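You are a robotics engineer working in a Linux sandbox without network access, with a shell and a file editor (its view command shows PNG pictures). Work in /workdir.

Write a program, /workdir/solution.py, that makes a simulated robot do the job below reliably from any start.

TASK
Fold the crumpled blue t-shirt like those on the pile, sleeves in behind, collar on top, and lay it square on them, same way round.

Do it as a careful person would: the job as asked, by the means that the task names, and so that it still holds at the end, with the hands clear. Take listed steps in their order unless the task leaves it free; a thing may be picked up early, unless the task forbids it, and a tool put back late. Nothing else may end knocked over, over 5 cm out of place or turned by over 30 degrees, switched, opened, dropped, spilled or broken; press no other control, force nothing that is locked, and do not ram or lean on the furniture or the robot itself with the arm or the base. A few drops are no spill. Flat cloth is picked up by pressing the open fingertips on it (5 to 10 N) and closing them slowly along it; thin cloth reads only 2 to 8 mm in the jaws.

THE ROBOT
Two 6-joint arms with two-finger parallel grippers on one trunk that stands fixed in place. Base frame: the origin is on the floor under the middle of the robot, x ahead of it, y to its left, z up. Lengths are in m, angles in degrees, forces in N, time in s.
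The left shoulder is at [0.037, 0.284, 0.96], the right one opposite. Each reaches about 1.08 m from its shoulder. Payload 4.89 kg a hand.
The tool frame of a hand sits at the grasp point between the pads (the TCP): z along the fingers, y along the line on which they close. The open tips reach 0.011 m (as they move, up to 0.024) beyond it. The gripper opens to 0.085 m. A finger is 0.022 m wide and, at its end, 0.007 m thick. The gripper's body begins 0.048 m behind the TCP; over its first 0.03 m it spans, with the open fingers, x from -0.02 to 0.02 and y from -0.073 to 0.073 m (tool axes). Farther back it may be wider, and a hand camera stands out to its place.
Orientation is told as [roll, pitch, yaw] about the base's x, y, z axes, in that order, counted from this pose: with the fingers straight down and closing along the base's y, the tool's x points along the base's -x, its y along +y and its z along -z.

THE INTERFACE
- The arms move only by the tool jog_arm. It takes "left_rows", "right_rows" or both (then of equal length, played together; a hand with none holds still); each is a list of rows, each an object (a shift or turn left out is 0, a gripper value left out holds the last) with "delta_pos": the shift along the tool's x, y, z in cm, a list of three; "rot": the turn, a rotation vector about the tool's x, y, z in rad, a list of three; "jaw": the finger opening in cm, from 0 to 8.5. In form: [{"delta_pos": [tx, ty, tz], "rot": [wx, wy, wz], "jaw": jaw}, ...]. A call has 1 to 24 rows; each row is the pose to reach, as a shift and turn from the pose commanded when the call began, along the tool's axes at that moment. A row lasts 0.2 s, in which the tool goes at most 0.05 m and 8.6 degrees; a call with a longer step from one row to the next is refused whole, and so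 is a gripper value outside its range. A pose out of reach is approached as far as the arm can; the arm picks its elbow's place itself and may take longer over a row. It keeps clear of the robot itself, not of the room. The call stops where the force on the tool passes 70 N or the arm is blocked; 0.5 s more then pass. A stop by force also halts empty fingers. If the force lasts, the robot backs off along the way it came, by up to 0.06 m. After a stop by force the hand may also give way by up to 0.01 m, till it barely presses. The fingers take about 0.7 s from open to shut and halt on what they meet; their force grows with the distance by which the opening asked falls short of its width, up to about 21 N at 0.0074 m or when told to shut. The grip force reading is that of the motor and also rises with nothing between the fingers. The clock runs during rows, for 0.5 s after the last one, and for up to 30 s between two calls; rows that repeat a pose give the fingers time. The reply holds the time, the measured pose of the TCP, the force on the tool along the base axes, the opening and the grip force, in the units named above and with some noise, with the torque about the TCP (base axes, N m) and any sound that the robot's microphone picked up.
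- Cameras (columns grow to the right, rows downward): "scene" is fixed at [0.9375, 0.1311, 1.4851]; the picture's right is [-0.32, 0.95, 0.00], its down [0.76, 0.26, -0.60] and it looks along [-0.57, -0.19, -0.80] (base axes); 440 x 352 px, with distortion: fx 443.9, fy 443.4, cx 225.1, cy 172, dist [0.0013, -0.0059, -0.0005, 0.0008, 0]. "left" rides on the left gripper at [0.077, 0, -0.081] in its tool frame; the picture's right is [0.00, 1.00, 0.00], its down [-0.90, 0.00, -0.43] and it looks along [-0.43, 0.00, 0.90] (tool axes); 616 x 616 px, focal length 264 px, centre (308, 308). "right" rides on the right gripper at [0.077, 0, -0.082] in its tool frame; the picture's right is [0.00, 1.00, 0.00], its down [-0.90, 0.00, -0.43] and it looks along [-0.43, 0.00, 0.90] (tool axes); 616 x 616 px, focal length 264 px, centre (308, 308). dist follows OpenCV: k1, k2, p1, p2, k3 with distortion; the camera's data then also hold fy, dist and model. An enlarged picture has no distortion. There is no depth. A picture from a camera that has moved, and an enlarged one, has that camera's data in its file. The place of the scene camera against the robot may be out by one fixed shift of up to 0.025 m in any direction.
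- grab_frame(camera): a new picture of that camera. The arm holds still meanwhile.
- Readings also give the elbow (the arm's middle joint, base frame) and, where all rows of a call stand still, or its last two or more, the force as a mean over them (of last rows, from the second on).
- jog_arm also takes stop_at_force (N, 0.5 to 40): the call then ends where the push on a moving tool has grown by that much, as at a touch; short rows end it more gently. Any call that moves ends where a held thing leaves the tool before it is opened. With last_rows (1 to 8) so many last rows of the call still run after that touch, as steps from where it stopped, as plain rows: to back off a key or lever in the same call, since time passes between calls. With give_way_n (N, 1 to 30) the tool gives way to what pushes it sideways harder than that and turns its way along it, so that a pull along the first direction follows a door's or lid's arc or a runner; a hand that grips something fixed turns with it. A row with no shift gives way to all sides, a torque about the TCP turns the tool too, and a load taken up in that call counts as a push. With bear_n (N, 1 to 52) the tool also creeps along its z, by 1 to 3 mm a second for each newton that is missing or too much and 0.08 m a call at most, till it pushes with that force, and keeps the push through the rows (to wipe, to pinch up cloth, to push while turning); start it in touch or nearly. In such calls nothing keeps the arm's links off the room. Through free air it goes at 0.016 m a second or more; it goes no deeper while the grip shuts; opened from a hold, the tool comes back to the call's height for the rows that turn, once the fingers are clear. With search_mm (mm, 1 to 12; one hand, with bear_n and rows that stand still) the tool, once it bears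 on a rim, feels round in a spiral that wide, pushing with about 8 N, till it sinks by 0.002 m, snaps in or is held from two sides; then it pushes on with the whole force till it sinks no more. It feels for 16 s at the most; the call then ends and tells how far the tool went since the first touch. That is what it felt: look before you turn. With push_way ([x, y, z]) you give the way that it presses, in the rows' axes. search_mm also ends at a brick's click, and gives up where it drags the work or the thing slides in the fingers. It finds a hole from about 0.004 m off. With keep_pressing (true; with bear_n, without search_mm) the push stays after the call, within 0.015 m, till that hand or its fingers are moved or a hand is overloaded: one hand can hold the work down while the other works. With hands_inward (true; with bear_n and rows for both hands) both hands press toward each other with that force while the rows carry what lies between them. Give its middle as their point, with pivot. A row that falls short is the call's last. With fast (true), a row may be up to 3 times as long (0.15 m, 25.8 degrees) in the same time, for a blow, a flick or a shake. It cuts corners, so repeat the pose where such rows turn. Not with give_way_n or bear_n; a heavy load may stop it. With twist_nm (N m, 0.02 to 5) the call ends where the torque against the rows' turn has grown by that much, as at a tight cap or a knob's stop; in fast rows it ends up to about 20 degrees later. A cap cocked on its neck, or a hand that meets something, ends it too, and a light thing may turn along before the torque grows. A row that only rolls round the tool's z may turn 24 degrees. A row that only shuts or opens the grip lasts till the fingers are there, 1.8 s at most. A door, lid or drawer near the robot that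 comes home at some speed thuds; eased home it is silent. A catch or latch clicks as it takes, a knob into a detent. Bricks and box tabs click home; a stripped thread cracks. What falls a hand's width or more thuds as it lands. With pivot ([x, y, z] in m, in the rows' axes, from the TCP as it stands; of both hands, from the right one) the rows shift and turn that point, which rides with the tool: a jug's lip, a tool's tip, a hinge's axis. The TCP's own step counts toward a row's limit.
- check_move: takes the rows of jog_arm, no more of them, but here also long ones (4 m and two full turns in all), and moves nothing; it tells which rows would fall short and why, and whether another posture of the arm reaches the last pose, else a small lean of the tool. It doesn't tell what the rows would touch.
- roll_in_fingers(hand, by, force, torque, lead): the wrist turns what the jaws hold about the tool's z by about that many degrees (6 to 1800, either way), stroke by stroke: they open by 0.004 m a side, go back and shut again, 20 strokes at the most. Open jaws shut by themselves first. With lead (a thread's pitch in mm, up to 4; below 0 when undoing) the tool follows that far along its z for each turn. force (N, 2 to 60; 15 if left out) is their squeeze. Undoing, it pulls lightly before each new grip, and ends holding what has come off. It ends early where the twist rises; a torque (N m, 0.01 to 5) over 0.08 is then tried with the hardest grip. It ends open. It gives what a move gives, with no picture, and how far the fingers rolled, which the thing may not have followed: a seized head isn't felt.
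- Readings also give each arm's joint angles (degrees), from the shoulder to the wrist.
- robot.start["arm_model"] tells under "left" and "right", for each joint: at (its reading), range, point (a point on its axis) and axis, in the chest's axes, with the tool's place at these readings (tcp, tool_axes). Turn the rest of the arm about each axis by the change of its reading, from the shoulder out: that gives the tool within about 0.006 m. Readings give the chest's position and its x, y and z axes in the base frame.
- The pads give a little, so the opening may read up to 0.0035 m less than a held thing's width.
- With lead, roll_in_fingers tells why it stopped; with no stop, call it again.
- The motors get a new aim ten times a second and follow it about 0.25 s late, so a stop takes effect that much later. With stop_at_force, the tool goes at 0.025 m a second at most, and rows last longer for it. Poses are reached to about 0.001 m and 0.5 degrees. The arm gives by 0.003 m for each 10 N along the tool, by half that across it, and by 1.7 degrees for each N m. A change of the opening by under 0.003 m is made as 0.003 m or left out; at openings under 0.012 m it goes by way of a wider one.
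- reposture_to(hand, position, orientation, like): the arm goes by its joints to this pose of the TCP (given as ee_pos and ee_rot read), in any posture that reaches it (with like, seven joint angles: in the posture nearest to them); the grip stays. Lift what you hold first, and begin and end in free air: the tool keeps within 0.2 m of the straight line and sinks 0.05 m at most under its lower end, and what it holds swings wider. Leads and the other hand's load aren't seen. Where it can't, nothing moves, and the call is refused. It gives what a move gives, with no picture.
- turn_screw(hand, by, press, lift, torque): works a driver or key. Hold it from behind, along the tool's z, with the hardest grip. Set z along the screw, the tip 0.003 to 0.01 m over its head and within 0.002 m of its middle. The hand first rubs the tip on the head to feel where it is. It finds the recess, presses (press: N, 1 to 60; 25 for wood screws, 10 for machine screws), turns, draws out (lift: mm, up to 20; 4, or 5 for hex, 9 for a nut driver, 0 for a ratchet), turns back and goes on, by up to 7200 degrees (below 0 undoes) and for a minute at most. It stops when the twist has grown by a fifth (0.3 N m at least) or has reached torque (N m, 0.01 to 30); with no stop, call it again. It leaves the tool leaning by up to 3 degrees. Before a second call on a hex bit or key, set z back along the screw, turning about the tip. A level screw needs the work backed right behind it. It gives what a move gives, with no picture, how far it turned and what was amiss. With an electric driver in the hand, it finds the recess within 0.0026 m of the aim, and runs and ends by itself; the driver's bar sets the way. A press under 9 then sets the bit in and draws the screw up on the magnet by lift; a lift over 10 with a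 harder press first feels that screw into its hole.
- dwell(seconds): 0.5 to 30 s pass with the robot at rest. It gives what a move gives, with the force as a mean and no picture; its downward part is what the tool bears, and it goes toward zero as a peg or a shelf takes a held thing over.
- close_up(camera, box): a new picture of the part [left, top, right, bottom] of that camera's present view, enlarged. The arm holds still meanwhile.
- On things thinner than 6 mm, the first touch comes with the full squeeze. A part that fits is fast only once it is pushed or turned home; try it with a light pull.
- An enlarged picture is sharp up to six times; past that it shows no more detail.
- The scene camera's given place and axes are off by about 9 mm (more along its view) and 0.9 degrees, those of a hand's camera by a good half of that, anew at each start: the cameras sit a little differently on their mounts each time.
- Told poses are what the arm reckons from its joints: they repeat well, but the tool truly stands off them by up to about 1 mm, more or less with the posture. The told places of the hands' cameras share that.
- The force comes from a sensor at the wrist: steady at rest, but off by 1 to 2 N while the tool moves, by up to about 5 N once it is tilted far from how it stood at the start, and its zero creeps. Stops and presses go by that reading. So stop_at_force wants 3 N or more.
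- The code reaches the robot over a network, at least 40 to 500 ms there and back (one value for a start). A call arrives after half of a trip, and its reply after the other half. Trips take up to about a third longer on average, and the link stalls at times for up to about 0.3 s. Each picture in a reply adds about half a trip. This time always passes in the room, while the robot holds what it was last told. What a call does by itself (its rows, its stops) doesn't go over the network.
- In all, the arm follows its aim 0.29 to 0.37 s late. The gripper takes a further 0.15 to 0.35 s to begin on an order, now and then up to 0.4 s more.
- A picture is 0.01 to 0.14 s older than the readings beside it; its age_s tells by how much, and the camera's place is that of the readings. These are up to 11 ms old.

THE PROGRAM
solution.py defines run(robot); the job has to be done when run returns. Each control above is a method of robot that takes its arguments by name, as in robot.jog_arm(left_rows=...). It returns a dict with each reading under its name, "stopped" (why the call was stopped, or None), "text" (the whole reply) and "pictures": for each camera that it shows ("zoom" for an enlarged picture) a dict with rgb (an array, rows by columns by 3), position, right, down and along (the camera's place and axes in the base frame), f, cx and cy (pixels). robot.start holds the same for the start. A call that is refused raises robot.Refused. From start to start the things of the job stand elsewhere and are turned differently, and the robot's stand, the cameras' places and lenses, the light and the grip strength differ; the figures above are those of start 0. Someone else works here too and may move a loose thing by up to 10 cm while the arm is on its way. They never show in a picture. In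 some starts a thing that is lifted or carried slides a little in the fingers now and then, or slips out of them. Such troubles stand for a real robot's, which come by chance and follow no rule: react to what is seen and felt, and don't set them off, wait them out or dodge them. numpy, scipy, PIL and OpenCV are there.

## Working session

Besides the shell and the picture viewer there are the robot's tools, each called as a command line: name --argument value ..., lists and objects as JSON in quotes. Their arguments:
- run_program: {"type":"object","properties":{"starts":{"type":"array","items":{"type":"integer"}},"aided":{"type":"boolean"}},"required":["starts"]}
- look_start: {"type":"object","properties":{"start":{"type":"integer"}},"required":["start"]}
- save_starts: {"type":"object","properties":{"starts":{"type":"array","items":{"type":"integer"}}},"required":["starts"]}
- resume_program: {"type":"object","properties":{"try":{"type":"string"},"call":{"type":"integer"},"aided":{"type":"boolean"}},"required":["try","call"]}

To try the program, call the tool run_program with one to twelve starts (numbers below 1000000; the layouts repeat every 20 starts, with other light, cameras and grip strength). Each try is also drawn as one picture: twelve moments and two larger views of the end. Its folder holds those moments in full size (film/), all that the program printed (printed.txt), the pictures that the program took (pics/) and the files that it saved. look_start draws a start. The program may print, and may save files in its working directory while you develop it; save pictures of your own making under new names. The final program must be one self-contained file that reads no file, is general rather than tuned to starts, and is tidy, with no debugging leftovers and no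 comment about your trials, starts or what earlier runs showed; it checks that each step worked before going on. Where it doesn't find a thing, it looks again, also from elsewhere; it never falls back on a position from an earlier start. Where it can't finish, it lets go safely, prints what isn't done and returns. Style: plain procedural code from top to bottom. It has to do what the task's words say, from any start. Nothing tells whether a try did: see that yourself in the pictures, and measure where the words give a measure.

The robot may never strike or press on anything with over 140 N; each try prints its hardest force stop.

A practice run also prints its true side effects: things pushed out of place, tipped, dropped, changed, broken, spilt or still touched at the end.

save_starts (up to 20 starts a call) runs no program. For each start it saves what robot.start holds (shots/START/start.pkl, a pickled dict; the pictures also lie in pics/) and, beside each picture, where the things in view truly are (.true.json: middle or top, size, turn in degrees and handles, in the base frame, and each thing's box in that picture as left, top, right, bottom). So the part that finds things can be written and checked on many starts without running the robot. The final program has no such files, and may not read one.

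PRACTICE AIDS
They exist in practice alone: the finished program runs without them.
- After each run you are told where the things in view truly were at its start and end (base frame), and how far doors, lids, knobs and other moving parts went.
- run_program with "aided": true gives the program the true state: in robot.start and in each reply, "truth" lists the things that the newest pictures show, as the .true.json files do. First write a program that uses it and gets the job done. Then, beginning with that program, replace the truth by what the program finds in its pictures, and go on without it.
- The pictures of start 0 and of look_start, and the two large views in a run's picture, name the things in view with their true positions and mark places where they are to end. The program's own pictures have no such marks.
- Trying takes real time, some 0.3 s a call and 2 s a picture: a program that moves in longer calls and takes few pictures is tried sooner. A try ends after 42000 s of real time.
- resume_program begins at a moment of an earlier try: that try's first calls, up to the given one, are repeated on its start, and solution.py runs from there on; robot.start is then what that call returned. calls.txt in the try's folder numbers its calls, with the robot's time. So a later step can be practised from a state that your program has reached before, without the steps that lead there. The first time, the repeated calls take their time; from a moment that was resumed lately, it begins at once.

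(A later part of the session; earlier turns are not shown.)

```bash
cd /workdir; sed -n 1,520p solution.py
```

```text
"""Fold a crumpled t-shirt onto the pile of folded ones.

The shirt is shaken out by a diagonal until its shoulders lie free. The pile, which stands out of the right
hand's reach, is slid in front of the robot, and the shirt is drawn over it face up. Its lower part and then
its two sides are folded behind, so that it ends on the pile, and the pile is slid back to where it stood.
"""
import cv2
import numpy as np
from scipy import ndimage
from scipy.spatial.transform import Rotation

UP = np.array([0.0, 0.0, 1.0])
HANDS = ('left', 'right')
OTHER = {'left': 'right', 'right': 'left'}
SIDE = {'left': 1, 'right': -1}
TOP, PILE_TOP = 0.74, 0.779                                     # heights of the table and of the pile
state = {}                                                      # the robot, its last reading, and what is known


class Failed(Exception):
    """A step could not be done."""


# ---------------------------------------------------------------- geometry

def at(xy, z):
    return np.append(xy, z)


def way(degrees):
    return np.array([np.cos(np.radians(degrees)), np.sin(np.radians(degrees))])


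def heading(v):
    return float(np.degrees(np.arctan2(v[1], v[0])))


def wrap(degrees, period=360):
    return (degrees + period / 2) % period - period / 2


def spot(frame, u, v):
    """The place u ahead (toward the collar) and v to the left in a frame (origin, heading)."""
    origin, angle = frame
    return origin + np.multiply.outer(u, way(angle)) + np.multiply.outer(v, way(angle + 90))


def local(frame, points):
    return (points - frame[0]) @ np.stack([way(frame[1]), way(frame[1] + 90)], 1)


def box_gap(points, low, high):
    return np.linalg.norm(np.maximum(np.maximum(low - points, points - high), 0), axis=-1)


def aimed(yaw, lean):
    """Tool axes with level jaws, the fingers leaning from straight down toward the heading yaw."""
    angles = np.stack(np.broadcast_arrays(0.0, -np.asarray(lean, float), yaw), -1)
    return Rotation.from_euler('xyz', angles, degrees=True).as_matrix() * [-1, 1, -1]


# ---------------------------------------------------------------- room for the arms

TABLE = np.array([0.41, -0.2, 0.70]), np.array([1.21, 1.0, TOP])
PANEL = np.array([0.455, -0.25, 0]), np.array([1.23, -0.2, 1.30])
STAND = np.array([-0.2, -0.6, 0.0]), np.array([0.17, 0.6, 0.8])
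BASES = {'left': np.array([0.06, 0.42, 0.96]), 'right': np.array([0.06, -0.42, 0.96])}

# An arm is covered by balls from the shoulder to the fingertips: their radii, and the
# extra room that each keeps from the other arm and from the table.
RADII = np.array([0.085] + [0.06] * 5 + [0.045] * 7 + [0.058] * 3 + [0.05, 0.055, 0.045, 0.045] + [0.022] * 4)
BERTH = np.array([0.01] * 3 + [0.022] + [0.01] * 9 + [0.0] * 3 + [0.01] * 6 + [0.024, 0.01])
HEADROOM = np.array([0.012] * 18 + [-0.01] * 5)

# The aims (yaw, lean) that a hand may take.
YAWS, LEANS = (g.ravel() for g in np.meshgrid(np.arange(-180, 180, 10.0), np.arange(-100, 101, 10.0)))
FRAMES = aimed(YAWS, LEANS)


def place(hand):
    return np.array(state['reading'][hand + '_ee_pos'], float)


def axes(hand):
    return Rotation.from_euler('xyz', state['reading'][hand + '_ee_rot'], degrees=True).as_matrix() * [-1, 1, -1]


def aim_of(hand):
    frame = axes(hand)
    yaw = heading(frame[:2, 1]) - 90
    return wrap(yaw), float(np.degrees(np.arctan2(frame[:2, 2] @ way(yaw), -frame[2, 2])))


def posture(hand, tcp, frames):
    """For each tool frame: the balls that cover the arm, its room to its own limits, and the roll of its wrist."""
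    side, base = -SIDE[hand], BASES[hand]
    across, closing, fingers = frames[..., 0], frames[..., 1], frames[..., 2]
    wrist = tcp - 0.242 * fingers
    radius = np.linalg.norm((wrist - base)[:, :2], axis=1)
    swing = np.arctan2(wrist[:, 1] - base[1], wrist[:, 0] - base[0]) - side * np.arcsin(np.minimum(0.134 / radius, 1))
    ahead = np.stack([np.cos(swing), np.sin(swing), 0 * swing], 1)
    inward = side * np.cross(UP, ahead)
    link = np.cross(fingers, side * inward)
    bend = np.linalg.norm(link, axis=1)
    link /= bend[:, None] + 1e-9
    forearm = wrist - 0.1 * link - 0.127 * inward
    out, high = ((forearm - base) * ahead).sum(1), forearm[:, 2] - base[2]
    reach = np.hypot(out, high)
    fold = np.arccos(np.clip((reach ** 2 - 0.425 ** 2 - 0.392 ** 2) / (2 * 0.425 * 0.392), -1, 1))
    rise = np.arctan2(out, high) - np.arctan2(0.392 * np.sin(fold), 0.425 + 0.392 * np.cos(fold))
    elbow = base + 0.425 * (np.sin(rise)[:, None] * ahead + np.cos(rise)[:, None] * UP)
    roll = np.arctan2((link * closing).sum(1), -(link * across).sum(1))
    balls = [base + (elbow - base) * t + 0.138 * inward for t in (0, 0.55, 0.78)]
    balls += [elbow + t * inward for t in (0.165, 0.07, -0.03)]
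    balls += [elbow + (forearm - elbow) * t for t in np.linspace(0.125, 1, 8)]
    balls += [forearm - 0.015 * inward, forearm + 0.06 * inward, wrist - 0.1 * link, wrist]
    balls += [tcp - 0.17 * fingers, tcp - 0.11 * fingers] + [tcp - 0.06 * fingers + s * closing for s in (-0.04, 0.04)]
    balls += [tcp - 0.09 * fingers + 0.075 * across, tcp + 0 * fingers]
    limits = [(0.816 - reach) * 2, (reach - 0.15) / 2, (radius - 0.17) / 2, (bend - 0.3) / 4, (np.radians(168) - abs(roll)) / 4]
    return np.stack(balls), np.min(limits, 0), roll


def body(hand, tcp=None, frame=None):
    """The balls of an arm, as it stands or with the tool at tcp and in that frame."""
    if tcp is None:
        tcp, frame = place(hand), axes(hand)
    return posture(hand, tcp, frame[None])[0][:, 0]


def room(hand, tcp, frames, other):
    """How much room (m) the arm has with the tool at tcp, for each tool frame; other is the other arm's body."""
    balls, limits, _ = posture(hand, np.asarray(tcp, float), frames)
    radii = RADII[:, None]
    apart = np.sqrt(np.abs((balls ** 2).sum(-1)[..., None] + (other ** 2).sum(-1) - 2 * balls @ other.T))
    gaps = [limits, ((apart - RADII - BERTH).min(-1) - radii - BERTH[:, None]).min(0),
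            (box_gap(balls, *PANEL) - radii).min(0), (box_gap(balls, *STAND) - radii)[6:-4].min(0) - 0.03]
    for box in (TABLE, state.get('pile_box', TABLE)):
        gaps.append(((box_gap(balls, *box) - radii)[:-1] - HEADROOM[:, None]).min(0))
    return np.min(gaps, 0)


def crowding(hand, tcp, other):
    return 40 * np.maximum(1 - room(hand, tcp, FRAMES, other) / 0.035, 0) ** 2


def turning(yaw, lean):
    return (wrap(YAWS[:, None] - yaw) ** 2 + (LEANS[:, None] - lean) ** 2) / 900


def stepping(yaw, lean):
    cost = turning(yaw, lean)
    return (cost + 30 * np.maximum(cost - 1.2, 0)).astype('f4')


STEPPING = stepping(YAWS, LEANS)


def plan(hand, points, others, last, like):
    """The hand's aim at each point: turning little, with room, near like and ending at last where these are given."""
    cost, trail, rolled = np.zeros(1), [], posture(hand, place(hand), axes(hand)[None])[2]
    for point, other in zip(points, others):
        roll = posture(hand, point, FRAMES)[2].astype('f4')
        total = (STEPPING if trail else stepping(*aim_of(hand))) + cost.astype('f4')
        total[np.abs(roll[:, None] - rolled) > 2] += 3000
        trail.append(total.argmin(1))
        cost, rolled = total.min(1) + crowding(hand, point, other) + 0.02 * (LEANS / 30) ** 2, roll
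        if like is not None:
            cost = cost + 0.3 * turning(*like)[:, 0]
    if last is not None:
        cost = cost + 5000 * turning(*last)[:, 0]
    chosen = [cost.argmin()]
    for back in reversed(trail[1:]):
        chosen.insert(0, back[chosen[0]])
    aims = [(YAWS[k], LEANS[k]) for k in chosen]
    return aims if last is None else aims[:-1] + [last]


def choose_aims(points, ends, like):
    """Plan the aims of one hand, or of both in turn from several first guesses until the arms have room."""
    count, plans = len(next(iter(points.values()))), []
    for first, lean in (('left', 45), ('right', 80), ('left', 10), ('right', 45)) if len(points) == 2 else ((*points, 0),):
        second, aims = OTHER[first], {}
        bodies = {second: [body(second, p, aimed(heading(p - BASES[second]), lean)) for p in points[second]]
                  if second in points else [body(second)] * count}
        for hand in (first, second, first) if second in points else (first,):
            aims[hand] = plan(hand, points[hand], bodies[OTHER[hand]], ends.get(hand), like.get(hand))
            bodies[hand] = [body(hand, p, aimed(*aim)) for p, aim in zip(points[hand], aims[hand])]
        least = min(room(hand, p, aimed(*aim)[None], other)[0] for hand in aims
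                    for p, aim, other in zip(points[hand], aims[hand], bodies[OTHER[hand]]))
        plans.append((least, aims))
        if least > 0.015:
            break
    least, aims = max(plans, key=lambda p: p[0])
    if least < -0.003:
        raise Failed('the arms find no way with room')
    return aims


def working_aims(spots):
    """Aims with room for the hands at their spots (hand -> point, heading to close across or None, yaw wished)."""
    costs = {}
    for hand, (point, along, yaw) in spots.items():
        other = body(OTHER[hand]) + (9 if OTHER[hand] in spots else 0)
        costs[hand] = crowding(hand, point, other) + (wrap(YAWS - yaw) / 60) ** 2
        costs[hand] += (LEANS / 60) ** 2 if along is None else (LEANS / 15) ** 2 + (wrap(YAWS - along, 180) / 15) ** 2
    chosen = {hand: cost.argmin() for hand, cost in costs.items()}
    if len(spots) == 2:
        lefts = np.argsort(costs['left'])[:24]
        pairs = np.array([costs['left'][k] + costs['right'] + sum(
            crowding('right', spots['right'][0] + lift * UP, body('left', spots['left'][0] + lift * UP, FRAMES[k]))
            for lift in (0, 0.06)) for k in lefts])
        chosen = {'left': lefts[pairs.min(1).argmin()], 'right': pairs.min(0).argmin()}
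    bodies = {hand: body(hand, spots[hand][0], FRAMES[chosen[hand]]) if hand in spots else body(hand) for hand in HANDS}
    if any(room(hand, spots[hand][0], FRAMES[[k]], bodies[OTHER[hand]])[0] < 0.005 for hand, k in chosen.items()):
        raise Failed('the cloth lies out of reach')
    return {hand: (YAWS[k], LEANS[k]) for hand, k in chosen.items()}


# ---------------------------------------------------------------- moving

def jog(rows, **options):
    """Run rows (hand -> list) and keep the reading; a hand that loses its cloth fails the step."""
    try:
        state['reading'] = state['robot'].jog_arm(**{hand + '_rows': r for hand, r in rows.items()}, **options)
    except state['robot'].Refused as refusal:
        raise Failed(f'a move was refused ({refusal})') from refusal
    stopped = state['reading']['stopped'] or ''
    lost = {hand for hand in state['holding'] if width(hand) < 0.0004 or ('left the tool' in stopped and hand + ' hand' in stopped)}
    state['holding'] -= lost
    if lost:
        raise Failed('the cloth slipped out of the fingers')
    return stopped


def play(poses, jaw=None, **options):
    """Run the hands through poses (hand -> list of (position, axes)), one pose a row."""
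    count = len(next(iter(poses.values())))
    for part in np.array_split(range(count), int(np.ceil(count / 24))):
        rows = {}
        for hand, track in poses.items():
            origin, frame = place(hand), axes(hand)
            rows[hand] = [{'delta_pos': (100 * frame.T @ (track[k][0] - origin)).tolist(),
                           'rot': Rotation.from_matrix(frame.T @ track[k][1]).as_rotvec().tolist()} for k in part]
            if jaw is not None:
                rows[hand][0]['jaw'] = jaw
        if jog(rows, **options) and 'stop_at_force' in options:
            return
        if any(np.linalg.norm(place(hand) - track[part[-1]][0]) > 0.015 for hand, track in poses.items()):
            raise Failed('an arm could not follow its path')


def move(paths, speed=0.24, ends=None, like=None, jaw=None, **options):
    """Move the hands together through their points (hand -> list of positions, equally many), turning them for room."""
    corners = {hand: np.vstack([place(hand), np.array(path, float)]) for hand, path in paths.items()}
    legs = np.max([np.linalg.norm(np.diff(c, axis=0), axis=1) for c in corners.values()], 0)
    cuts = np.ceil(legs / min(0.08, legs.sum() / (9 if ends else 4) + 1e-4) + 1e-6)
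    shares = np.concatenate([[0]] + [i + np.arange(1, n + 1) / n for i, n in enumerate(cuts)])
    points = {hand: resample(shares, np.arange(len(c)), c) for hand, c in corners.items()}
    tracks = {}
    for hand, aims in choose_aims({hand: p[1:] for hand, p in points.items()}, ends or {}, like or {}).items():
        aims = np.array([aim_of(hand)] + aims)
        aims[:, 0] = np.degrees(np.unwrap(np.radians(aims[:, 0])))
        tracks[hand] = np.hstack([points[hand], aims])
    if speed > 0.25:
        options['fast'] = True
    steps = np.array([np.diff(track, axis=0) for track in tracks.values()])
    needs = np.maximum(np.linalg.norm(steps[..., :3], axis=-1) / (0.2 * speed),
                       np.linalg.norm(steps[..., 3:], axis=-1) / (14 if speed > 0.25 else 7.5))
    clock = np.concatenate([[0], np.cumsum(needs.max(0) + 1e-6)])
    ticks = np.linspace(0, clock[-1], int(np.ceil(clock[-1])) + 1)[1:]
    rows = {hand: resample(ticks, clock, track) for hand, track in tracks.items()}
    play({hand: list(zip(r[:, :3], aimed(r[:, 3], r[:, 4]))) for hand, r in rows.items()}, jaw, **options)


def resample(wanted, given, values):
    return np.stack([np.interp(wanted, given, column) for column in values.T], 1)


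def follow(stations, **options):
    """Move both hands through stations (each hand -> position)."""
    move({hand: [station[hand] for station in stations] for hand in HANDS}, **options)


def shift(offsets, speed=0.2):
    """Move the hands straight by their offsets, without turning them."""
    count = max(1, int(np.ceil(max(np.linalg.norm(o) for o in offsets.values()) / (0.2 * speed))))
    play({hand: [(place(hand) + np.array(offset) * (i + 1) / count, axes(hand)) for i in range(count)]
          for hand, offset in offsets.items()})


def grip(hands, opening):
    jog({hand: [{'jaw': opening}] for hand in hands})


def width(hand):
    return state['reading'][hand + '_gripper_width']


def rest_right():
    if place('right')[0] > 0.32 or place('right')[1] > -0.1:
        move({'right': [(0.4, 0.12, 0.98), (0.29, -0.16, 1.08)]}, speed=0.45, like={'right': (20, 0)})


def park_right():
    """Bring the right hand round the near edge of the panel."""
    here = place('right')
    if here[0] > 0.43 and -0.38 < here[1] < -0.25:
        shift({'right': [0, -0.38 - here[1], 0]})
    shift({'right': [0.32 - here[0], 0, 0]})
    move({'right': [(0.28, -0.2, 1.1)]}, speed=0.45, ends={'right': (20, 0)})


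# ---------------------------------------------------------------- seeing

def polyline(corners):
    corners = np.array(corners, float)
    run_up = np.concatenate([[0], np.cumsum(np.linalg.norm(np.diff(corners, axis=0), axis=1))])
    return resample(np.arange(0, run_up[-1], 0.005), run_up, corners)


def mirrored(half):
    return half + [(u, -v) for u, v in reversed(half)]


# Outlines of such a shirt in the frame of its chest print, whose origin is the middle of the line of text.
NECKLINE = [(0.243, 0.135), (0.262, 0.086), (0.278, 0.074), (0.263, 0.055), (0.256, 0.02)]
SHOULDERS = polyline([(0.12, 0.33)] + mirrored([(0.213, 0.205)] + NECKLINE))
YOKE = polyline([(0.02, 0.3), (0.13, 0.35)] + mirrored([(0.213, 0.205)] + NECKLINE))
FOLDED = polyline(mirrored([(-0.085, 0), (-0.085, 0.134), (0.228, 0.139)] + [(u - 0.011, v) for u, v in NECKLINE]))
COLLAR_SEAM = polyline(mirrored([(0.229, 0.078), (0.206, 0.065), (0.186, 0.047), (0.174, 0.023), (0.171, 0.008)]))
MIDDLE, PILE_HALF = 0.089, np.array([0.174, 0.136])             # a folded shirt's middle, and half its length and width
TEXT_WIDTH = 0.187

# Pictures are turned into maps of the table on this grid.
CORNER, CELL, CELLS = np.array([0.30, -0.30]), 0.002, (470, 600)
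GRID = np.stack(np.meshgrid(*[CORNER[k] + CELL * np.arange(CELLS[k]) for k in (0, 1)], indexing='ij'), -1)
CLEAR_ROWS = 342                                                # rows of a hand's picture that the open fingers leave free


def look(hand):
    return state['robot'].grab_frame(camera=hand)['pictures'][hand]


def view_from(xy, height, lean=0):
    """A picture from the left hand's camera, held over xy at that height, or as high as the arm reaches."""
    point = np.array([xy[0], xy[1] - 0.077, height])
    while point[2] > 1.1 and posture('left', point, aimed(-90, lean)[None])[1][0] < 0.005:
        point[2] -= 0.02
    rise = place('left') + np.clip(min(point[2], 1.25) - place('left')[2], 0, 0.1) * UP
    move({'left': [rise, point]}, speed=0.45, ends={'left': (-90, lean)}, jaw=8.5)
    return look('left')


def project(picture, points):
    offset = np.asarray(points, float) - picture['position']
    depth = np.maximum(offset @ picture['along'], 1e-3)
    return np.stack([picture['cx'] + picture['f'] * (offset @ picture['right']) / depth,
                     picture['cy'] + picture['f'] * (offset @ picture['down']) / depth], -1)


def mapped(picture, image, height):
    """The image, which has the picture's pixels, as a map of the level at that height."""
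    pixel = project(picture, np.dstack([GRID, np.full(CELLS, height)])).astype('f4')
    return cv2.remap(image.astype('f4'), pixel[..., 0], pixel[..., 1], cv2.INTER_LINEAR)


def pile_corners(margin=0.0):
    return spot(state['pile'], *(np.array([[-1, -1], [-1, 1], [1, 1], [1, -1]]) * (PILE_HALF + margin)).T)


def note_pile(frame):
    state['pile'] = frame
    state['pile_box'] = at(pile_corners().min(0), TOP), at(pile_corners().max(0), PILE_TOP)


def survey(picture, height, without_pile=False):
    """Maps of the level at that height: where there is blue cloth, and where its white print is."""
    free = np.zeros(picture['rgb'].shape[:2], 'u1')
    free[:CLEAR_ROWS] = 1
    if without_pile:
        prism = [at(p, z) for p in pile_corners(0.02) for z in (TOP, PILE_TOP)]
        cv2.fillConvexPoly(free, cv2.convexHull(project(picture, prism).round().astype('i4')), 0)
    free = (mapped(picture, free, height) > 0.5) & (GRID[..., 1] > TABLE[0][1]) & (GRID[..., 0] < 1.2)
    sharp = mapped(picture, picture['rgb'], height)
    light = np.log(cv2.GaussianBlur(sharp, (0, 0), 1.0) + 4)
    blue = (light[..., 2] - light[..., 1] > 0.06) & (light[..., 2] - light[..., 0] > 0.22) & free
    blue = cv2.morphologyEx(blue.astype('u1'), cv2.MORPH_OPEN, np.ones((2, 2), 'u1')) > 0
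    if blue.sum() < 300:
        return np.zeros((2, *CELLS), bool)
    white = (sharp[..., 0] > 1.75 * np.median(sharp[blue, 0]) + 10) & (light[..., 2] - light[..., 1] > -0.1)
    white &= ndimage.binary_fill_holes(ndimage.binary_closing(blue, iterations=8)) & free
    return ndimage.binary_fill_holes(blue | ndimage.binary_dilation(white)), white


def dark_lines(picture, height):
    """A map of how much darker each place is than its surroundings, which shows seams and creases."""
    grey = cv2.GaussianBlur(mapped(picture, picture['rgb'].mean(2), height), (0, 0), 1.0)
    return np.log((cv2.medianBlur(grey.round().astype('u1'), 15) + 4.0) / (grey + 4))


def pieces(mask):
    """The connected parts of a map, the largest first."""
    _, labels, stats, _ = cv2.connectedComponentsWithStats(mask.astype('u1'))
    return [labels == 1 + k for k in np.argsort(-stats[1:, 4]) if stats[1 + k, 4] > 300]


def covered(mask, points):
    cell = np.clip(((points - CORNER) / CELL).round().astype(int), 0, np.array(CELLS) - 1)
    return mask[cell[..., 0], cell[..., 1]]


def edge_along(mask, start, direction, reach):
    """How far the mask goes on from start in that direction, up to reach."""
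    steps = np.arange(0, reach, 0.001)
    inside = covered(mask, start + steps[:, None] * direction)
    return reach if inside.all() else steps[np.argmin(inside)]


def tip_toward(points, direction):
    """Where to pinch the point of the cloth that lies farthest that way, and which way it points."""
    tip = points[np.argmax(points @ direction)]
    near = np.linalg.norm(points - tip, axis=1)
    return points[near < 0.03].mean(0), heading(tip - points[near < 0.05].mean(0))


def read_print(white):
    """The frame of a chest print (a line of text under an emblem) and how much of its width and height shows."""
    points = GRID[white]
    if len(points) < 120:
        return None
    angles = np.arange(-90, 90, 0.5)
    rows = points @ way(angles)
    counts = np.stack([np.histogram(r - r.mean(), np.arange(-0.3, 0.3, 0.002))[0] for r in rows.T]).astype(float)
    bands = ndimage.uniform_filter1d(counts, 9, axis=1)
    near = np.abs(wrap(angles - angles[bands.max(1).argmax()], 180)) < 8
    best = np.argmax((ndimage.gaussian_filter1d(counts, 1, axis=1) ** 2).sum(1) * near)
    angle, level = angles[best], rows[:, best].mean() - 0.299 + 0.002 * bands[best].argmax()
    text = np.abs(rows[:, best] - level) < 0.016
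    if text.all() or not text.any():
        return None
    if np.median(rows[~text, best]) < level:
        angle = wrap(angle + 180)
    uv = local((np.zeros(2), angle), points)
    low, high = np.percentile(uv[text, 1], [0.5, 99.5])
    middle, top = uv[text, 0].mean(), np.percentile(uv[~text, 0], 99)
    across = (low + high) / 2 if high - low > TEXT_WIDTH - 0.008 else high - TEXT_WIDTH / 2
    return {'frame': (spot((np.zeros(2), angle), middle, across), angle), 'width': high - low, 'height': top - middle}


def prints(white):
    """The chest prints on a map, the largest first."""
    if not white.any():
        return []
    found = [read_print(white & near) for near in pieces(ndimage.distance_transform_edt(~white) < 17)]
    return [label for label in found if label]


def fit_outline(mask, shape, frame, reach, turn):
    """Lay the points shape (u, v) on the outline of mask, near frame: the best frame and its mean miss."""
    gaps = np.minimum(np.abs(ndimage.distance_transform_edt(mask) - ndimage.distance_transform_edt(~mask)) * CELL, 0.02)
    for step in (0.005, 0.001):
        offsets = np.stack(np.meshgrid(*[np.arange(-reach, reach + 1e-6, step)] * 2), -1).reshape(-1, 2)
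        fits = [(covered(gaps, spot((frame[0], angle), *shape.T) + offsets[:, None]).mean(1), angle)
                for angle in frame[1] + np.linspace(-turn, turn, 13)]
        misses, angle = min(fits, key=lambda fit: fit[0].min())
        frame, reach, turn = (frame[0] + offsets[misses.argmin()], angle), 0.006, turn / 5
    return frame, misses.min()


def find_pile():
    """Measure the middle and the heading of the bare pile by its print and outline, from straight above it."""
    guess, worst = (state['pile'][0], 0.012) if 'pile' in state else (np.array([0.72, 0.55]), 0.009)
    for offset, height in (((0, 0), 1.22), ((0, 0), 1.4), ((0.1, 0.2), 1.35), ((0, -0.2), 1.35)):
        over = guess + offset
        for _ in range(2):
            cloth, white = survey(view_from(over, height), PILE_TOP)
            fits = [fit_outline(cloth, FOLDED, label['frame'], 0.015, 4) for label in prints(white)]
            frames = [(spot(frame, MIDDLE, 0), frame[1]) for frame, miss in fits if miss < worst]
            if not frames:
                break
            frame = min(frames, key=lambda f: np.linalg.norm(f[0] - guess))
            if np.abs(frame[0] - over).max() < 0.08:
                return note_pile(frame)
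            over, height = frame[0], 1.22
    raise Failed('the pile is not to be found')


def find_stack():
    """Measure the middle and the heading of the pile with the folded shirt on it."""
    for height in (1.25, 1.4):
        stack = pieces(survey(view_from(state['pile'][0], height), PILE_TOP + 0.005)[0])
        if stack:
            middle, _, angle = cv2.minAreaRect(GRID[stack[0]].astype('f4'))
            return note_pile((np.array(middle), state['pile'][1] + wrap(angle - state['pile'][1], 90)))
    raise Failed('the pile is not to be found')


def find_cloth():
    """The maps of the shirt and of its print, seen from above the free part of the table."""
    for over, height, lean in (((0.68, 0.24), 1.28, 11), ((0.62, 0.4), 1.38, 0), ((0.62, 0.75), 1.34, 0)):
        cloth, white = survey(view_from(over, height, lean), TOP + 0.006, without_pile=True)
        if pieces(cloth):
            return pieces(cloth)[0], white & pieces(cloth)[0]
    raise Failed('the shirt is not to be found')


def find_front(level):
    """A picture of the shirt on the pile and the frame of its print, which has to lie flat and in line with the pile."""
    for height in (0.48, 0.6):
        picture = view_from(spot(state['pile'], -0.02, -0.02), PILE_TOP + height)
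        labels = [label for label in prints(survey(picture, level)[1]) if label['width'] > 0.08]
        if labels:
            break
    else:
        raise Failed('the front of the shirt does not show')
    frame = labels[0]['frame']
    if labels[0]['width'] < 0.15 or labels[0]['height'] < 0.1 or abs(wrap(frame[1] - state['pile'][1])) > 15:
        raise Failed('the front of the shirt lies rumpled or askew')
    return picture, frame
```

```bash
cd /workdir; sed -n 520,940p solution.py
```

```text
def find_collar(lines, frame):
    """The middle of the neck opening, by its seam on a map of dark lines, near its place above the print in that frame."""
    offsets = np.stack(np.meshgrid(np.arange(-0.02, 0.02, CELL), np.arange(-0.06, 0.06, CELL)), -1).reshape(-1, 2)
    depths = [np.minimum(covered(lines, spot(frame, *(COLLAR_SEAM + offset).T)), 0.06).mean() for offset in offsets]
    ahead, across = offsets[np.argmax(depths - 0.15 * np.linalg.norm(offsets, axis=1))]
    return spot(frame, 0.22 + ahead, across)


# ---------------------------------------------------------------- handling cloth

TIP = 0.0235                                                    # how far the shut fingertips reach beyond the TCP


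def ground(xy, margin=0.0):
    """The height of the table or the pile at xy."""
    return PILE_TOP if (np.abs(local(state['pile'], xy)) < PILE_HALF + margin).all() else TOP


def gather(hands, opening, press):
    """Press the open fingertips on the cloth, close them slowly along it, and see to a firm grip."""
    jaws = [*np.linspace(opening, 0.6, 5).tolist(), 0.6]
    jog({hand: [{'delta_pos': (-100 * press * axes(hand)[2]).tolist(), 'jaw': jaw} for jaw in jaws] for hand in hands})
    grip(hands, 0)
    for _ in range(3):
        weak = [hand for hand in hands if state['reading'][hand + '_gripper_force'] < 17]
        if not weak:
            break
        jog({hand: [{'jaw': min(8.5, 100 * width(hand) + 0.42)}] for hand in weak})
        grip(weak, 0)


def pinch(spots, opening=3.5, press=0.002, depth=0.0, enough=0.0016):
    """Pinch up the cloth at the spots (hand -> xy, heading that the jaws close across, yaw wished).

    The cloth may lie depth high. A hand whose catch is not thick enough tries again, wider and harder.
    """
    aims = working_aims({hand: (at(xy, ground(xy) + 0.025), along, yaw) for hand, (xy, along, yaw) in spots.items()})
    frames = {hand: aimed(*aim) for hand, aim in aims.items()}
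    touch = {hand: at(spots[hand][0], TOP) - TIP * f[:, 2] + 0.011 * abs(f[2, 0]) * UP for hand, f in frames.items()}
    above = {hand: ground(xy, 0.08) - TOP + depth + 0.012 for hand, (xy, _, _) in spots.items()}
    paths = {hand: [p + (above[hand] + 0.06) * UP, p + above[hand] * UP] for hand, p in touch.items()}
    if 'right' in spots and place('right')[0] < 0.35:
        for hand, p in touch.items():
            paths[hand].insert(0, (0.42, max(p[1], 0.1), 0.98) if hand == 'right' else (place(hand) + p) / 2 + 0.05 * UP)
    move(paths, speed=0.4, ends=aims, like=aims, jaw=opening)
    hands = list(spots)
    for least in (enough, 0.0016, 0.0005):
        for hand in hands:
            heights = np.arange(place(hand)[2] - touch[hand][2] - 0.004, -0.0101, -0.004)
            play({hand: [(touch[hand] + height * UP, frames[hand]) for height in heights]}, stop_at_force=4)
        gather(hands, opening, press)
        shift({hand: 0.014 * UP for hand in hands}, speed=0.07)
        state['holding'] |= {hand for hand in hands if least < width(hand) < 0.025}
        hands = [hand for hand in hands if hand not in state['holding']]
        if not hands:
            return
        opening, press = opening + 0.6, press + 0.0005
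        grip(hands, opening)
    raise Failed('the fingers caught no cloth')


def release(hands, opening):
    state['holding'] -= set(hands)
    grip(hands, opening)
    shift({hand: 0.06 * UP - 0.015 * axes(hand)[:, 2] for hand in hands}, speed=0.24)


def span_now():
    return np.linalg.norm(place('left') - place('right'))


def stretch(limit):
    """Draw the right hand away from the left until the cloth is taut; the distance between the hands then."""
    move({'right': [place('left') + (place('right') - place('left')) * limit / span_now()]}, speed=0.1, stop_at_force=3)
    return span_now()


def set_down(tips, aims):
    """Places of the hands with these aims that bring the shut fingertips to tips."""
    return {hand: tips[hand] - TIP * aimed(*aims[hand])[:, 2] for hand in tips}


# ---------------------------------------------------------------- sliding the pile

WORKPLACE = np.array([0.612, 0.33]), 2.0                        # where both hands reach all of the pile


def push_pile(axis, distance, turn, stoop):
    """Push the pile at its foot with the open left fingers, along its length (axis 0) or width (1), turning it on the way."""
    origin, angle = state['pile']
    course = angle + 90 * axis + 180 * (distance < 0)
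    aside = np.clip(-0.029 * np.radians(turn) / abs(distance), -0.07, 0.07)
    shares = np.linspace(0, 1, 1 + int(np.ceil(max(abs(distance) / 0.015, abs(turn) / 3))))
    frames = [(origin + share * abs(distance) * way(course + turn / 2), course + share * turn) for share in shares]
    path = np.array([at(spot(frame, -PILE_HALF[axis] - 0.017, aside), TOP + 0.019) for frame in frames])
    back = at(-0.03 * way(course), 0)
    flips, stoops = (g.ravel() for g in np.meshgrid([0, 180], np.arange(-30, 31, 10)))
    leans = np.where(flips, -stoops, stoops)
    rooms = np.min([room('left', p, aimed(frame[1] + flips, leans), body('right')) for p, frame in
                    ((path[0] + back, frames[0]), (path[0] + 0.06 * UP, frames[0]), (path[-1], frames[-1]))], 0)
    best = np.argmax(1000 * np.minimum(rooms, 0.012) - (stoops - stoop) ** 2 / 400 - abs(wrap(course + flips + 60)) / 200)
    aim = course + flips[best], leans[best]
    if rooms[best] < 0:
        raise Failed('the pile lies out of reach')
    move({'left': [path[0] + back + z * UP for z in (0.14, 0.07)]}, speed=0.45, ends={'left': aim}, like={'left': aim}, jaw=8.5)
    poses = [(path[0] + share * back + z * UP, aimed(*aim)) for share, z in ((1, 0.035), (1, 0.012), (1, 0), (0.5, 0))]
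    poses += [(p, aimed(frame[1] + flips[best], leans[best])) for p, frame in zip(path, frames)]
    poses += [(path[-1] + share * back + z * UP, poses[-1][1]) for share, z in ((0, 0), (0.5, 0), (1, 0), (1, 0.03), (1, 0.07))]
    note_pile((frames[-1][0], angle + turn))
    play({'left': poses})


def slide_pile(goal, find, order, stoop):
    """Push the pile to the goal frame, along its axes in that order, looking after each push."""
    for _ in range(7):
        origin, angle = state['pile']
        turn = wrap(goal[1] - angle)
        error = local((origin, angle + 0.6 * turn), goal[0])
        off = [axis for axis in order if abs(error[axis]) > 0.021]
        if not off:
            return
        distance = error[off[0]]
        turn = np.clip(turn * abs(distance) / np.abs(error).sum(), -120 * abs(distance), 120 * abs(distance))
        holding = set(state['holding'])
        try:
            push_pile(off[0], distance, turn, stoop)
        except Failed:
            if state['holding'] != holding:
                raise
        find()
    raise Failed('the pile does not slide to its place')


def return_pile(find):
    """Slide the pile back to where it stood."""
    if state['away']:
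        find()
        slide_pile(state['home'], find, (0, 1), 20)
        state['away'] = False


# ---------------------------------------------------------------- shaking the shirt out

def carry(lefts, rights, span, **options):
    """Move the left hand through its points and the right through its (y, z), span away and nearer to the robot."""
    lefts, rights = np.array(lefts, float), np.array(rights, float)
    x = lefts[:, 0] - np.sqrt(np.maximum(span ** 2 - ((lefts[:, 1:] - rights) ** 2).sum(1), 0.01))
    move({'left': lefts, 'right': np.c_[x, rights]}, like={'left': (-25, 35), 'right': (55, 45)}, **options)


def take_diagonal(xy, along):
    """Hang the shirt from the left hand's pinch at xy, and take the point that hangs lowest with the right."""
    pinch({'left': (xy, along, -30)}, opening=3, press=0.0015)
    move({'left': [(0.6, 0.16, 1.2), (0.48, 0.18, 1.56)], 'right': [place('right'), (0.3, -0.22, 1.12)]}, speed=0.32)
    # A shirt that was shaken before hangs at full length: drawn up over the table's edge, its lowest corner cannot fold under.
    drag = [(0.33, 0.2, 1.53), (0.33, 0.2, 1.32), (0.58, 0.22, 1.2)] if state['shaken'] else [(0.58, 0.2, 1.41)]
    drag += [(0.85, 0.25, 1.18), (1.1, 0.29, 1.1), (0.97, 0.27, 1.02)]
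    move({'left': drag, 'right': [place('right')] * (len(drag) - 2) + [(0.42, 0.1, 1.1)] * 2}, ends={'right': (30, 15)})
    state['shaken'] = True
    tail = pieces(survey(look('right'), TOP + 0.006, without_pile=True)[0])
    if not tail:
        move({'right': [(0.5, 0.1, 1.12)]}, ends={'right': (30, 40)})
        tail = pieces(survey(look('right'), TOP + 0.006, without_pile=True)[0])
    if not tail:
        raise Failed('the end of the hanging shirt is not to be seen')
    pinch({'right': (*tip_toward(GRID[tail[0]], way(205)), 40)}, press=0.0015)


def lay_diagonal():
    """Stretch the shirt between the hands and draw it onto the table, so that its shoulders lie free."""
    carry([(0.96, 0.3, 1.08), (0.94, 0.38, 1.2)], [(0.13, 0.95), (0.14, 1.18)], min(0.6, span_now() + 0.04), speed=0.32)
    span = stretch(0.78) - 0.02
    far = 0.975 - 0.7 * max(0, 0.73 - span)
    carry([(0.92, 0.58, 1.3)], [(0.26, 1.28)], span)
    carry([(far - 0.015, 0.29, 1.1), (far, -0.07, 0.795)], [(0.08, 1.08), (-0.11, 0.88)], span, speed=0.3)
    release(HANDS, 8.5)


def spread():
    """Shake the shirt out until it lies face down with its shoulders free: its heading, and the near and the far shoulder."""
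    while True:
        cloth, white = find_cloth()
        frame = fit_outline(cloth, YOKE, (np.array([0.675, -0.02]), 48.0), 0.08, 10)[0]
        frame, miss = fit_outline(cloth, SHOULDERS, frame, 0.01, 3)
        # The smoother the shoulders lie, the neater the fold; as time runs short, less will do.
        smooth = miss < np.interp(state['reading']['time_s'], (100, 500), (0.005, 0.0075))
        inner, outward = spot(frame, 0.14, np.array([0.19, -0.138])), (way(frame[1]), way(frame[1] - 30))
        if smooth and white.sum() < 100 and covered(cloth, inner).all() and inner[1][0] < 0.93:
            return frame[1], *[p + (edge_along(cloth, p, out, 0.103) - 0.018) * out for p, out in zip(inner, outward)]
        points = GRID[cloth & (np.linalg.norm(GRID - BASES['left'][:2], axis=-1) < 1.04) & (GRID[..., 1] > -0.14)]
        if not len(points) or state['reading']['time_s'] > LAST_SHAKE:
            raise Failed('the shirt does not come to lie open')
        take_diagonal(*tip_toward(points, way(state.pop('tail', 100))))
        lay_diagonal()


# ---------------------------------------------------------------- folding

CROSS = -0.085                                                  # the cross fold, in the frame of the print
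NEAR = -0.171                                                   # where it is laid, in the frame of the pile

# For each side: how far its fold lies from the middle of the print, and in the frame of the
# pile, how far ahead the left and the right hand take it and how far out it is laid.
SIDE_FOLDS = {'left': (0.119, 0.097, -0.15, 0.135), 'right': (0.157, 0.087, -0.157, 0.128)}
SLANT = -1.3                                                    # of the side folds (degrees), to centre the collar


def take_shoulders(angle, near, far):
    """Take the near shoulder aside with the right hand, bring the pile up, and take the far shoulder with the left."""
    # Aside is clear of the pile, yet so near to the far shoulder that this is not rolled over.
    aside = np.array([min(far[0] - 0.278, 0.672), 0.06, 0.877])
    aims = working_aims({'left': (at(far, TOP + 0.025), angle + 105, -40), 'right': (aside, None, 0)})
    pinch({'right': (near, angle + 75, -40)})
    move({'right': [place('right') + 0.05 * UP, aside]}, ends={'right': aims['right']})
    find_pile()
    state.setdefault('home', state['pile'])
    state['away'] = True
    slide_pile(WORKPLACE, find_pile, (1, 0), 0)
    rim = GRID[np.abs(CELL * ndimage.distance_transform_edt(find_cloth()[0]) - 0.017) < CELL]
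    gaps = np.linalg.norm(rim - far, axis=1)
    if gaps.min(initial=1) > 0.06:
        raise Failed('the far shoulder has slid away')
    pinch({'left': (rim[gaps.argmin()], angle + 105, -40)})


def abreast(x, z, span):
    """Places of the hands side by side, in line with the pile."""
    return {hand: np.array([x, state['pile'][0][1] + SIDE[hand] * span / 2, z]) for hand in HANDS}


def lay_front():
    """Hang the shirt by its shoulders before the table and draw it over the pile, face up."""
    like = {'left': (100, 0), 'right': (60, 30)}
    turn = [{'left': (0.88, 0.06, 1.12), 'right': (0.57, 0.08, 1.12)}, {'left': (0.79, 0.34, 1.42), 'right': (0.54, 0.14, 1.42)}]
    follow(turn + [abreast(0.48, 1.42, 0.33), abreast(0.34, 1.34, 0.33)], speed=0.3, like=like)
    span = stretch(0.45) - 0.01
    sweep = [abreast(x, z, span - 0.02) for x, z in ((0.345, 1.12), (0.55, 0.925), (0.72, 0.845))]
    follow(sweep + [abreast(0.772, 0.815, span)], like=like)
    release(HANDS, 5)
    rest_right()


def take_cross():
    """Take both ends of the cross fold, where they lie on the table beside the pile."""
    picture, frame = find_front(PILE_TOP + 0.004)
    ahead, across = local(state['pile'], spot(frame, CROSS, 0))
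    if not -0.16 < ahead < -0.04 or abs(across) > 0.06:
        raise Failed('the shirt does not lie over the middle of the pile')
    cloth, spots = survey(picture, TOP + 0.006)[0], {}
    for hand, side in SIDE.items():
        edge = 0.08 + edge_along(cloth, spot(frame, CROSS + 0.015, side * 0.08), way(frame[1] + 90 * side), 0.145)
        clear = PILE_HALF[1] + 0.032 - side * across
        spots[hand] = spot(frame, CROSS, side * max(edge - 0.02, clear)), frame[1] + 90, -90 if hand == 'left' else 70
    pinch(spots, opening=4.5, press=0.003, enough=0.0025)


def lay_cross():
    """Hang the shirt by its cross fold and lay it on the pile, over its own lower part."""
    taken = {hand: aim_of(hand) for hand in HANDS}

    def places(u, z, span):
        return {hand: at(spot(state['pile'], NEAR + u, SIDE[hand] * span / 2 - 0.029), PILE_TOP + z) for hand in HANDS}

    lifts = [{hand: place(hand) + offset for hand in HANDS} for offset in ((0.01, 0, 0.06), (0.1, 0, 0.24))]
    follow(lifts + [places(0.2, 0.41, span_now())], like=taken)
    span = stretch(span_now() + 0.08) - 0.01
    aims = working_aims({hand: (p, taken[hand][0], taken[hand][0]) for hand, p in places(0, 0.04, span).items()})
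    sweep = [places(u, z, span) for u, z in ((0.365, 0.39), (0.365, 0.345), (0.06, 0.055))]
    follow(sweep + [set_down(places(0, 0.008, span), aims)], speed=0.18, ends=aims, like=taken)
    release(HANDS, 2.5)
    rest_right()


def tuck(name, frame):
    """Lift the shirt along the fold line of that side and lay it down again, so that the side comes to lie behind."""
    pile, side, (fold, far, near, edge) = state['pile'], SIDE[name], SIDE_FOLDS[name]
    stations = {'left': far, 'right': near}
    ahead = 0.006 - np.clip(0.6 * (local(pile, frame[0])[0] + MIDDLE), -0.012, 0.005)
    frame = frame[0], (frame[1] + pile[1]) / 2 + SLANT
    lines = np.clip(local(pile, spot(frame, np.array(list(stations.values())) + MIDDLE, side * fold))[:, 1], -0.122, 0.122)
    pinch({hand: (spot(pile, stations[hand], line), pile[1], 0) for hand, line in zip(HANDS, lines)},
          opening=6.5, press=0.004, depth=0.012, enough=0.0025)
    taken = {hand: aim_of(hand) for hand in HANDS}

    def tips(inward, z):
        return {hand: at(spot(pile, u + ahead, side * (edge - inward)), PILE_TOP + z) for hand, u in stations.items()}

    def aims_at(points):
        return working_aims({hand: (p + TIP * UP, pile[1], taken[hand][0]) for hand, p in points.items()})

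    lifted, laid = tips(0.22 + 0.02 * side, 0.18), tips(0, 0.011)
    high, low = aims_at(lifted), aims_at(laid)
    follow([set_down(lifted, high)], speed=0.2, ends=high, like=taken)
    follow([set_down(tips(0.03, 0.025), low), set_down(laid, low)], speed=0.14, ends=low, like=taken)
    release(HANDS, 2.5)
    rest_right()


def pat_flat():
    """Pat the folded shirt along its middle and its cross fold, where the layers behind leave it humped."""
    pats = [(0.07, 0), (0.02, 0), (-0.03, 0), (-0.08, 0), (-0.15, -0.09), (-0.15, 0), (-0.15, 0.09)]
    path = [at(spot(state['pile'], *pat), PILE_TOP + z) for pat in pats for z in (0.08, 0.08, 0.034, 0.034, 0.08)]
    move({'left': path[:1]}, ends={'left': (0, 0)}, jaw=5)
    try:
        play({'left': [(p, aimed(0, 0)) for p in path[2:]]}, fast=True)
    except Failed as failure:
        print(f'The patting was cut short: {failure}.')


def check_packet():
    """What is amiss with the folded shirt on the pile, or None."""
    picture, frame = find_front(PILE_TOP + 0.012)
    cloth, white = survey(picture, PILE_TOP + 0.005)
    points, lines = local(state['pile'], GRID[pieces(cloth)[0]]), dark_lines(picture, PILE_TOP + 0.005)
    plain = ndimage.binary_erosion(pieces(cloth)[0], iterations=8) & ~ndimage.binary_dilation(white, iterations=6)
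    ahead, across = local(state['pile'], frame[0])
    collar = local(state['pile'], find_collar(lines, frame))
    if max(abs(ahead + MIDDLE), abs(across), abs(collar[1])) > 0.028:
        return 'the shirt is not folded about its middle'
    if (lines[plain] > 0.1).sum() > 200:
        return 'the folded shirt is creased'
    if (np.abs(points).max(0) > PILE_HALF + (0.039, 0.035)).any():
        return 'the shirt juts over the pile'
    for side in SIDE.values():
        edge = [(side * points[np.abs(points[:, 0] - u) < 0.003, 1]).max(initial=0) for u in np.arange(-0.13, 0.13, 0.004)]
        if max(edge) - np.median(edge) > 0.012:
            return 'a corner sticks out of the folded shirt'
    return None


def fold_shirt():
    """Do the job up to the folded shirt on the pile; what is then amiss, or None."""
    take_shoulders(*spread())
    lay_front()
    take_cross()
    lay_cross()
    for name in HANDS:
        tuck(name, find_front(PILE_TOP + 0.008)[1])
    pat_flat()
    return check_packet()


# ---------------------------------------------------------------- starting over

LAST_START, LAST_SHAKE = 780, 1060                              # times (s) after which no new attempt or shake begins


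def clear_hands():
    """Lift the hands, and bring those that hold nothing out of the way."""
    free = [hand for hand in HANDS if hand != min(state['holding'], default=None)]
    state['holding'] -= set(free)
    grip(free, 4)
    move({hand: [place(hand) + np.clip(1.0 - place(hand)[2], 0.01, 0.1) * UP] for hand in HANDS})
    if 'right' in free:
        rest_right()
    if 'left' in free:
        move({'left': [(0.6, 0.5, 1.25)]}, speed=0.45)


def put_aside():
    """Lay the shirt on the free part of the table, tail toward the robot, from the hand that holds it or from the pile."""
    clear_hands()
    if state['away'] and not state['holding']:
        pinch({'left': (spot(state['pile'], 0.12, -0.05), state['pile'][1], 0)}, depth=0.03)
    paths = {'left': [(0.48, 0.12, 1.55), (0.56, 0.03, 1.4), (0.98, -0.02, 1.08), (0.96, -0.04, 0.84)],
             'right': [(0.44, 0.06, 1.48), (0.5, 0.04, 1.34), (0.78, 0.05, 1.05), (0.78, 0.05, 0.85)]}
    for hand in list(state['holding']):
        move({hand: paths[hand]})
        release([hand], 8.5)
        rest_right()
        state['tail'] = 175


def start_over():
    """Get the shirt off the pile and out of the hands, and the pile back to its place."""
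    try:
        put_aside()
    except Failed:
        clear_hands()
        if state['holding']:
            raise
    return_pile(find_pile)


def run(robot):
    state.clear()
    state.update(robot=robot, reading=robot.start, holding=set(), shaken=False, away=False)
    for attempt in range(6):
        folded = False
        try:
            if 'pile' in state:
                start_over()
            else:
                park_right()
                find_pile()
            amiss = fold_shirt()
            folded = True
        except Failed as failure:
            amiss = str(failure)
        if not amiss or state['reading']['time_s'] > LAST_START:
            break
        print(f'Attempt {attempt + 1} fell short: {amiss}.')
    try:
        if folded:
            return_pile(find_stack)
        elif 'pile' in state:
            start_over()
    except Failed as failure:
        print(f'The pile may not be back in its place: {failure}.')
        state['holding'].clear()
        grip(HANDS, 8.5)
    print(f'The shirt is not neatly folded: {amiss}.' if amiss else 'The shirt lies folded on the pile.')
```

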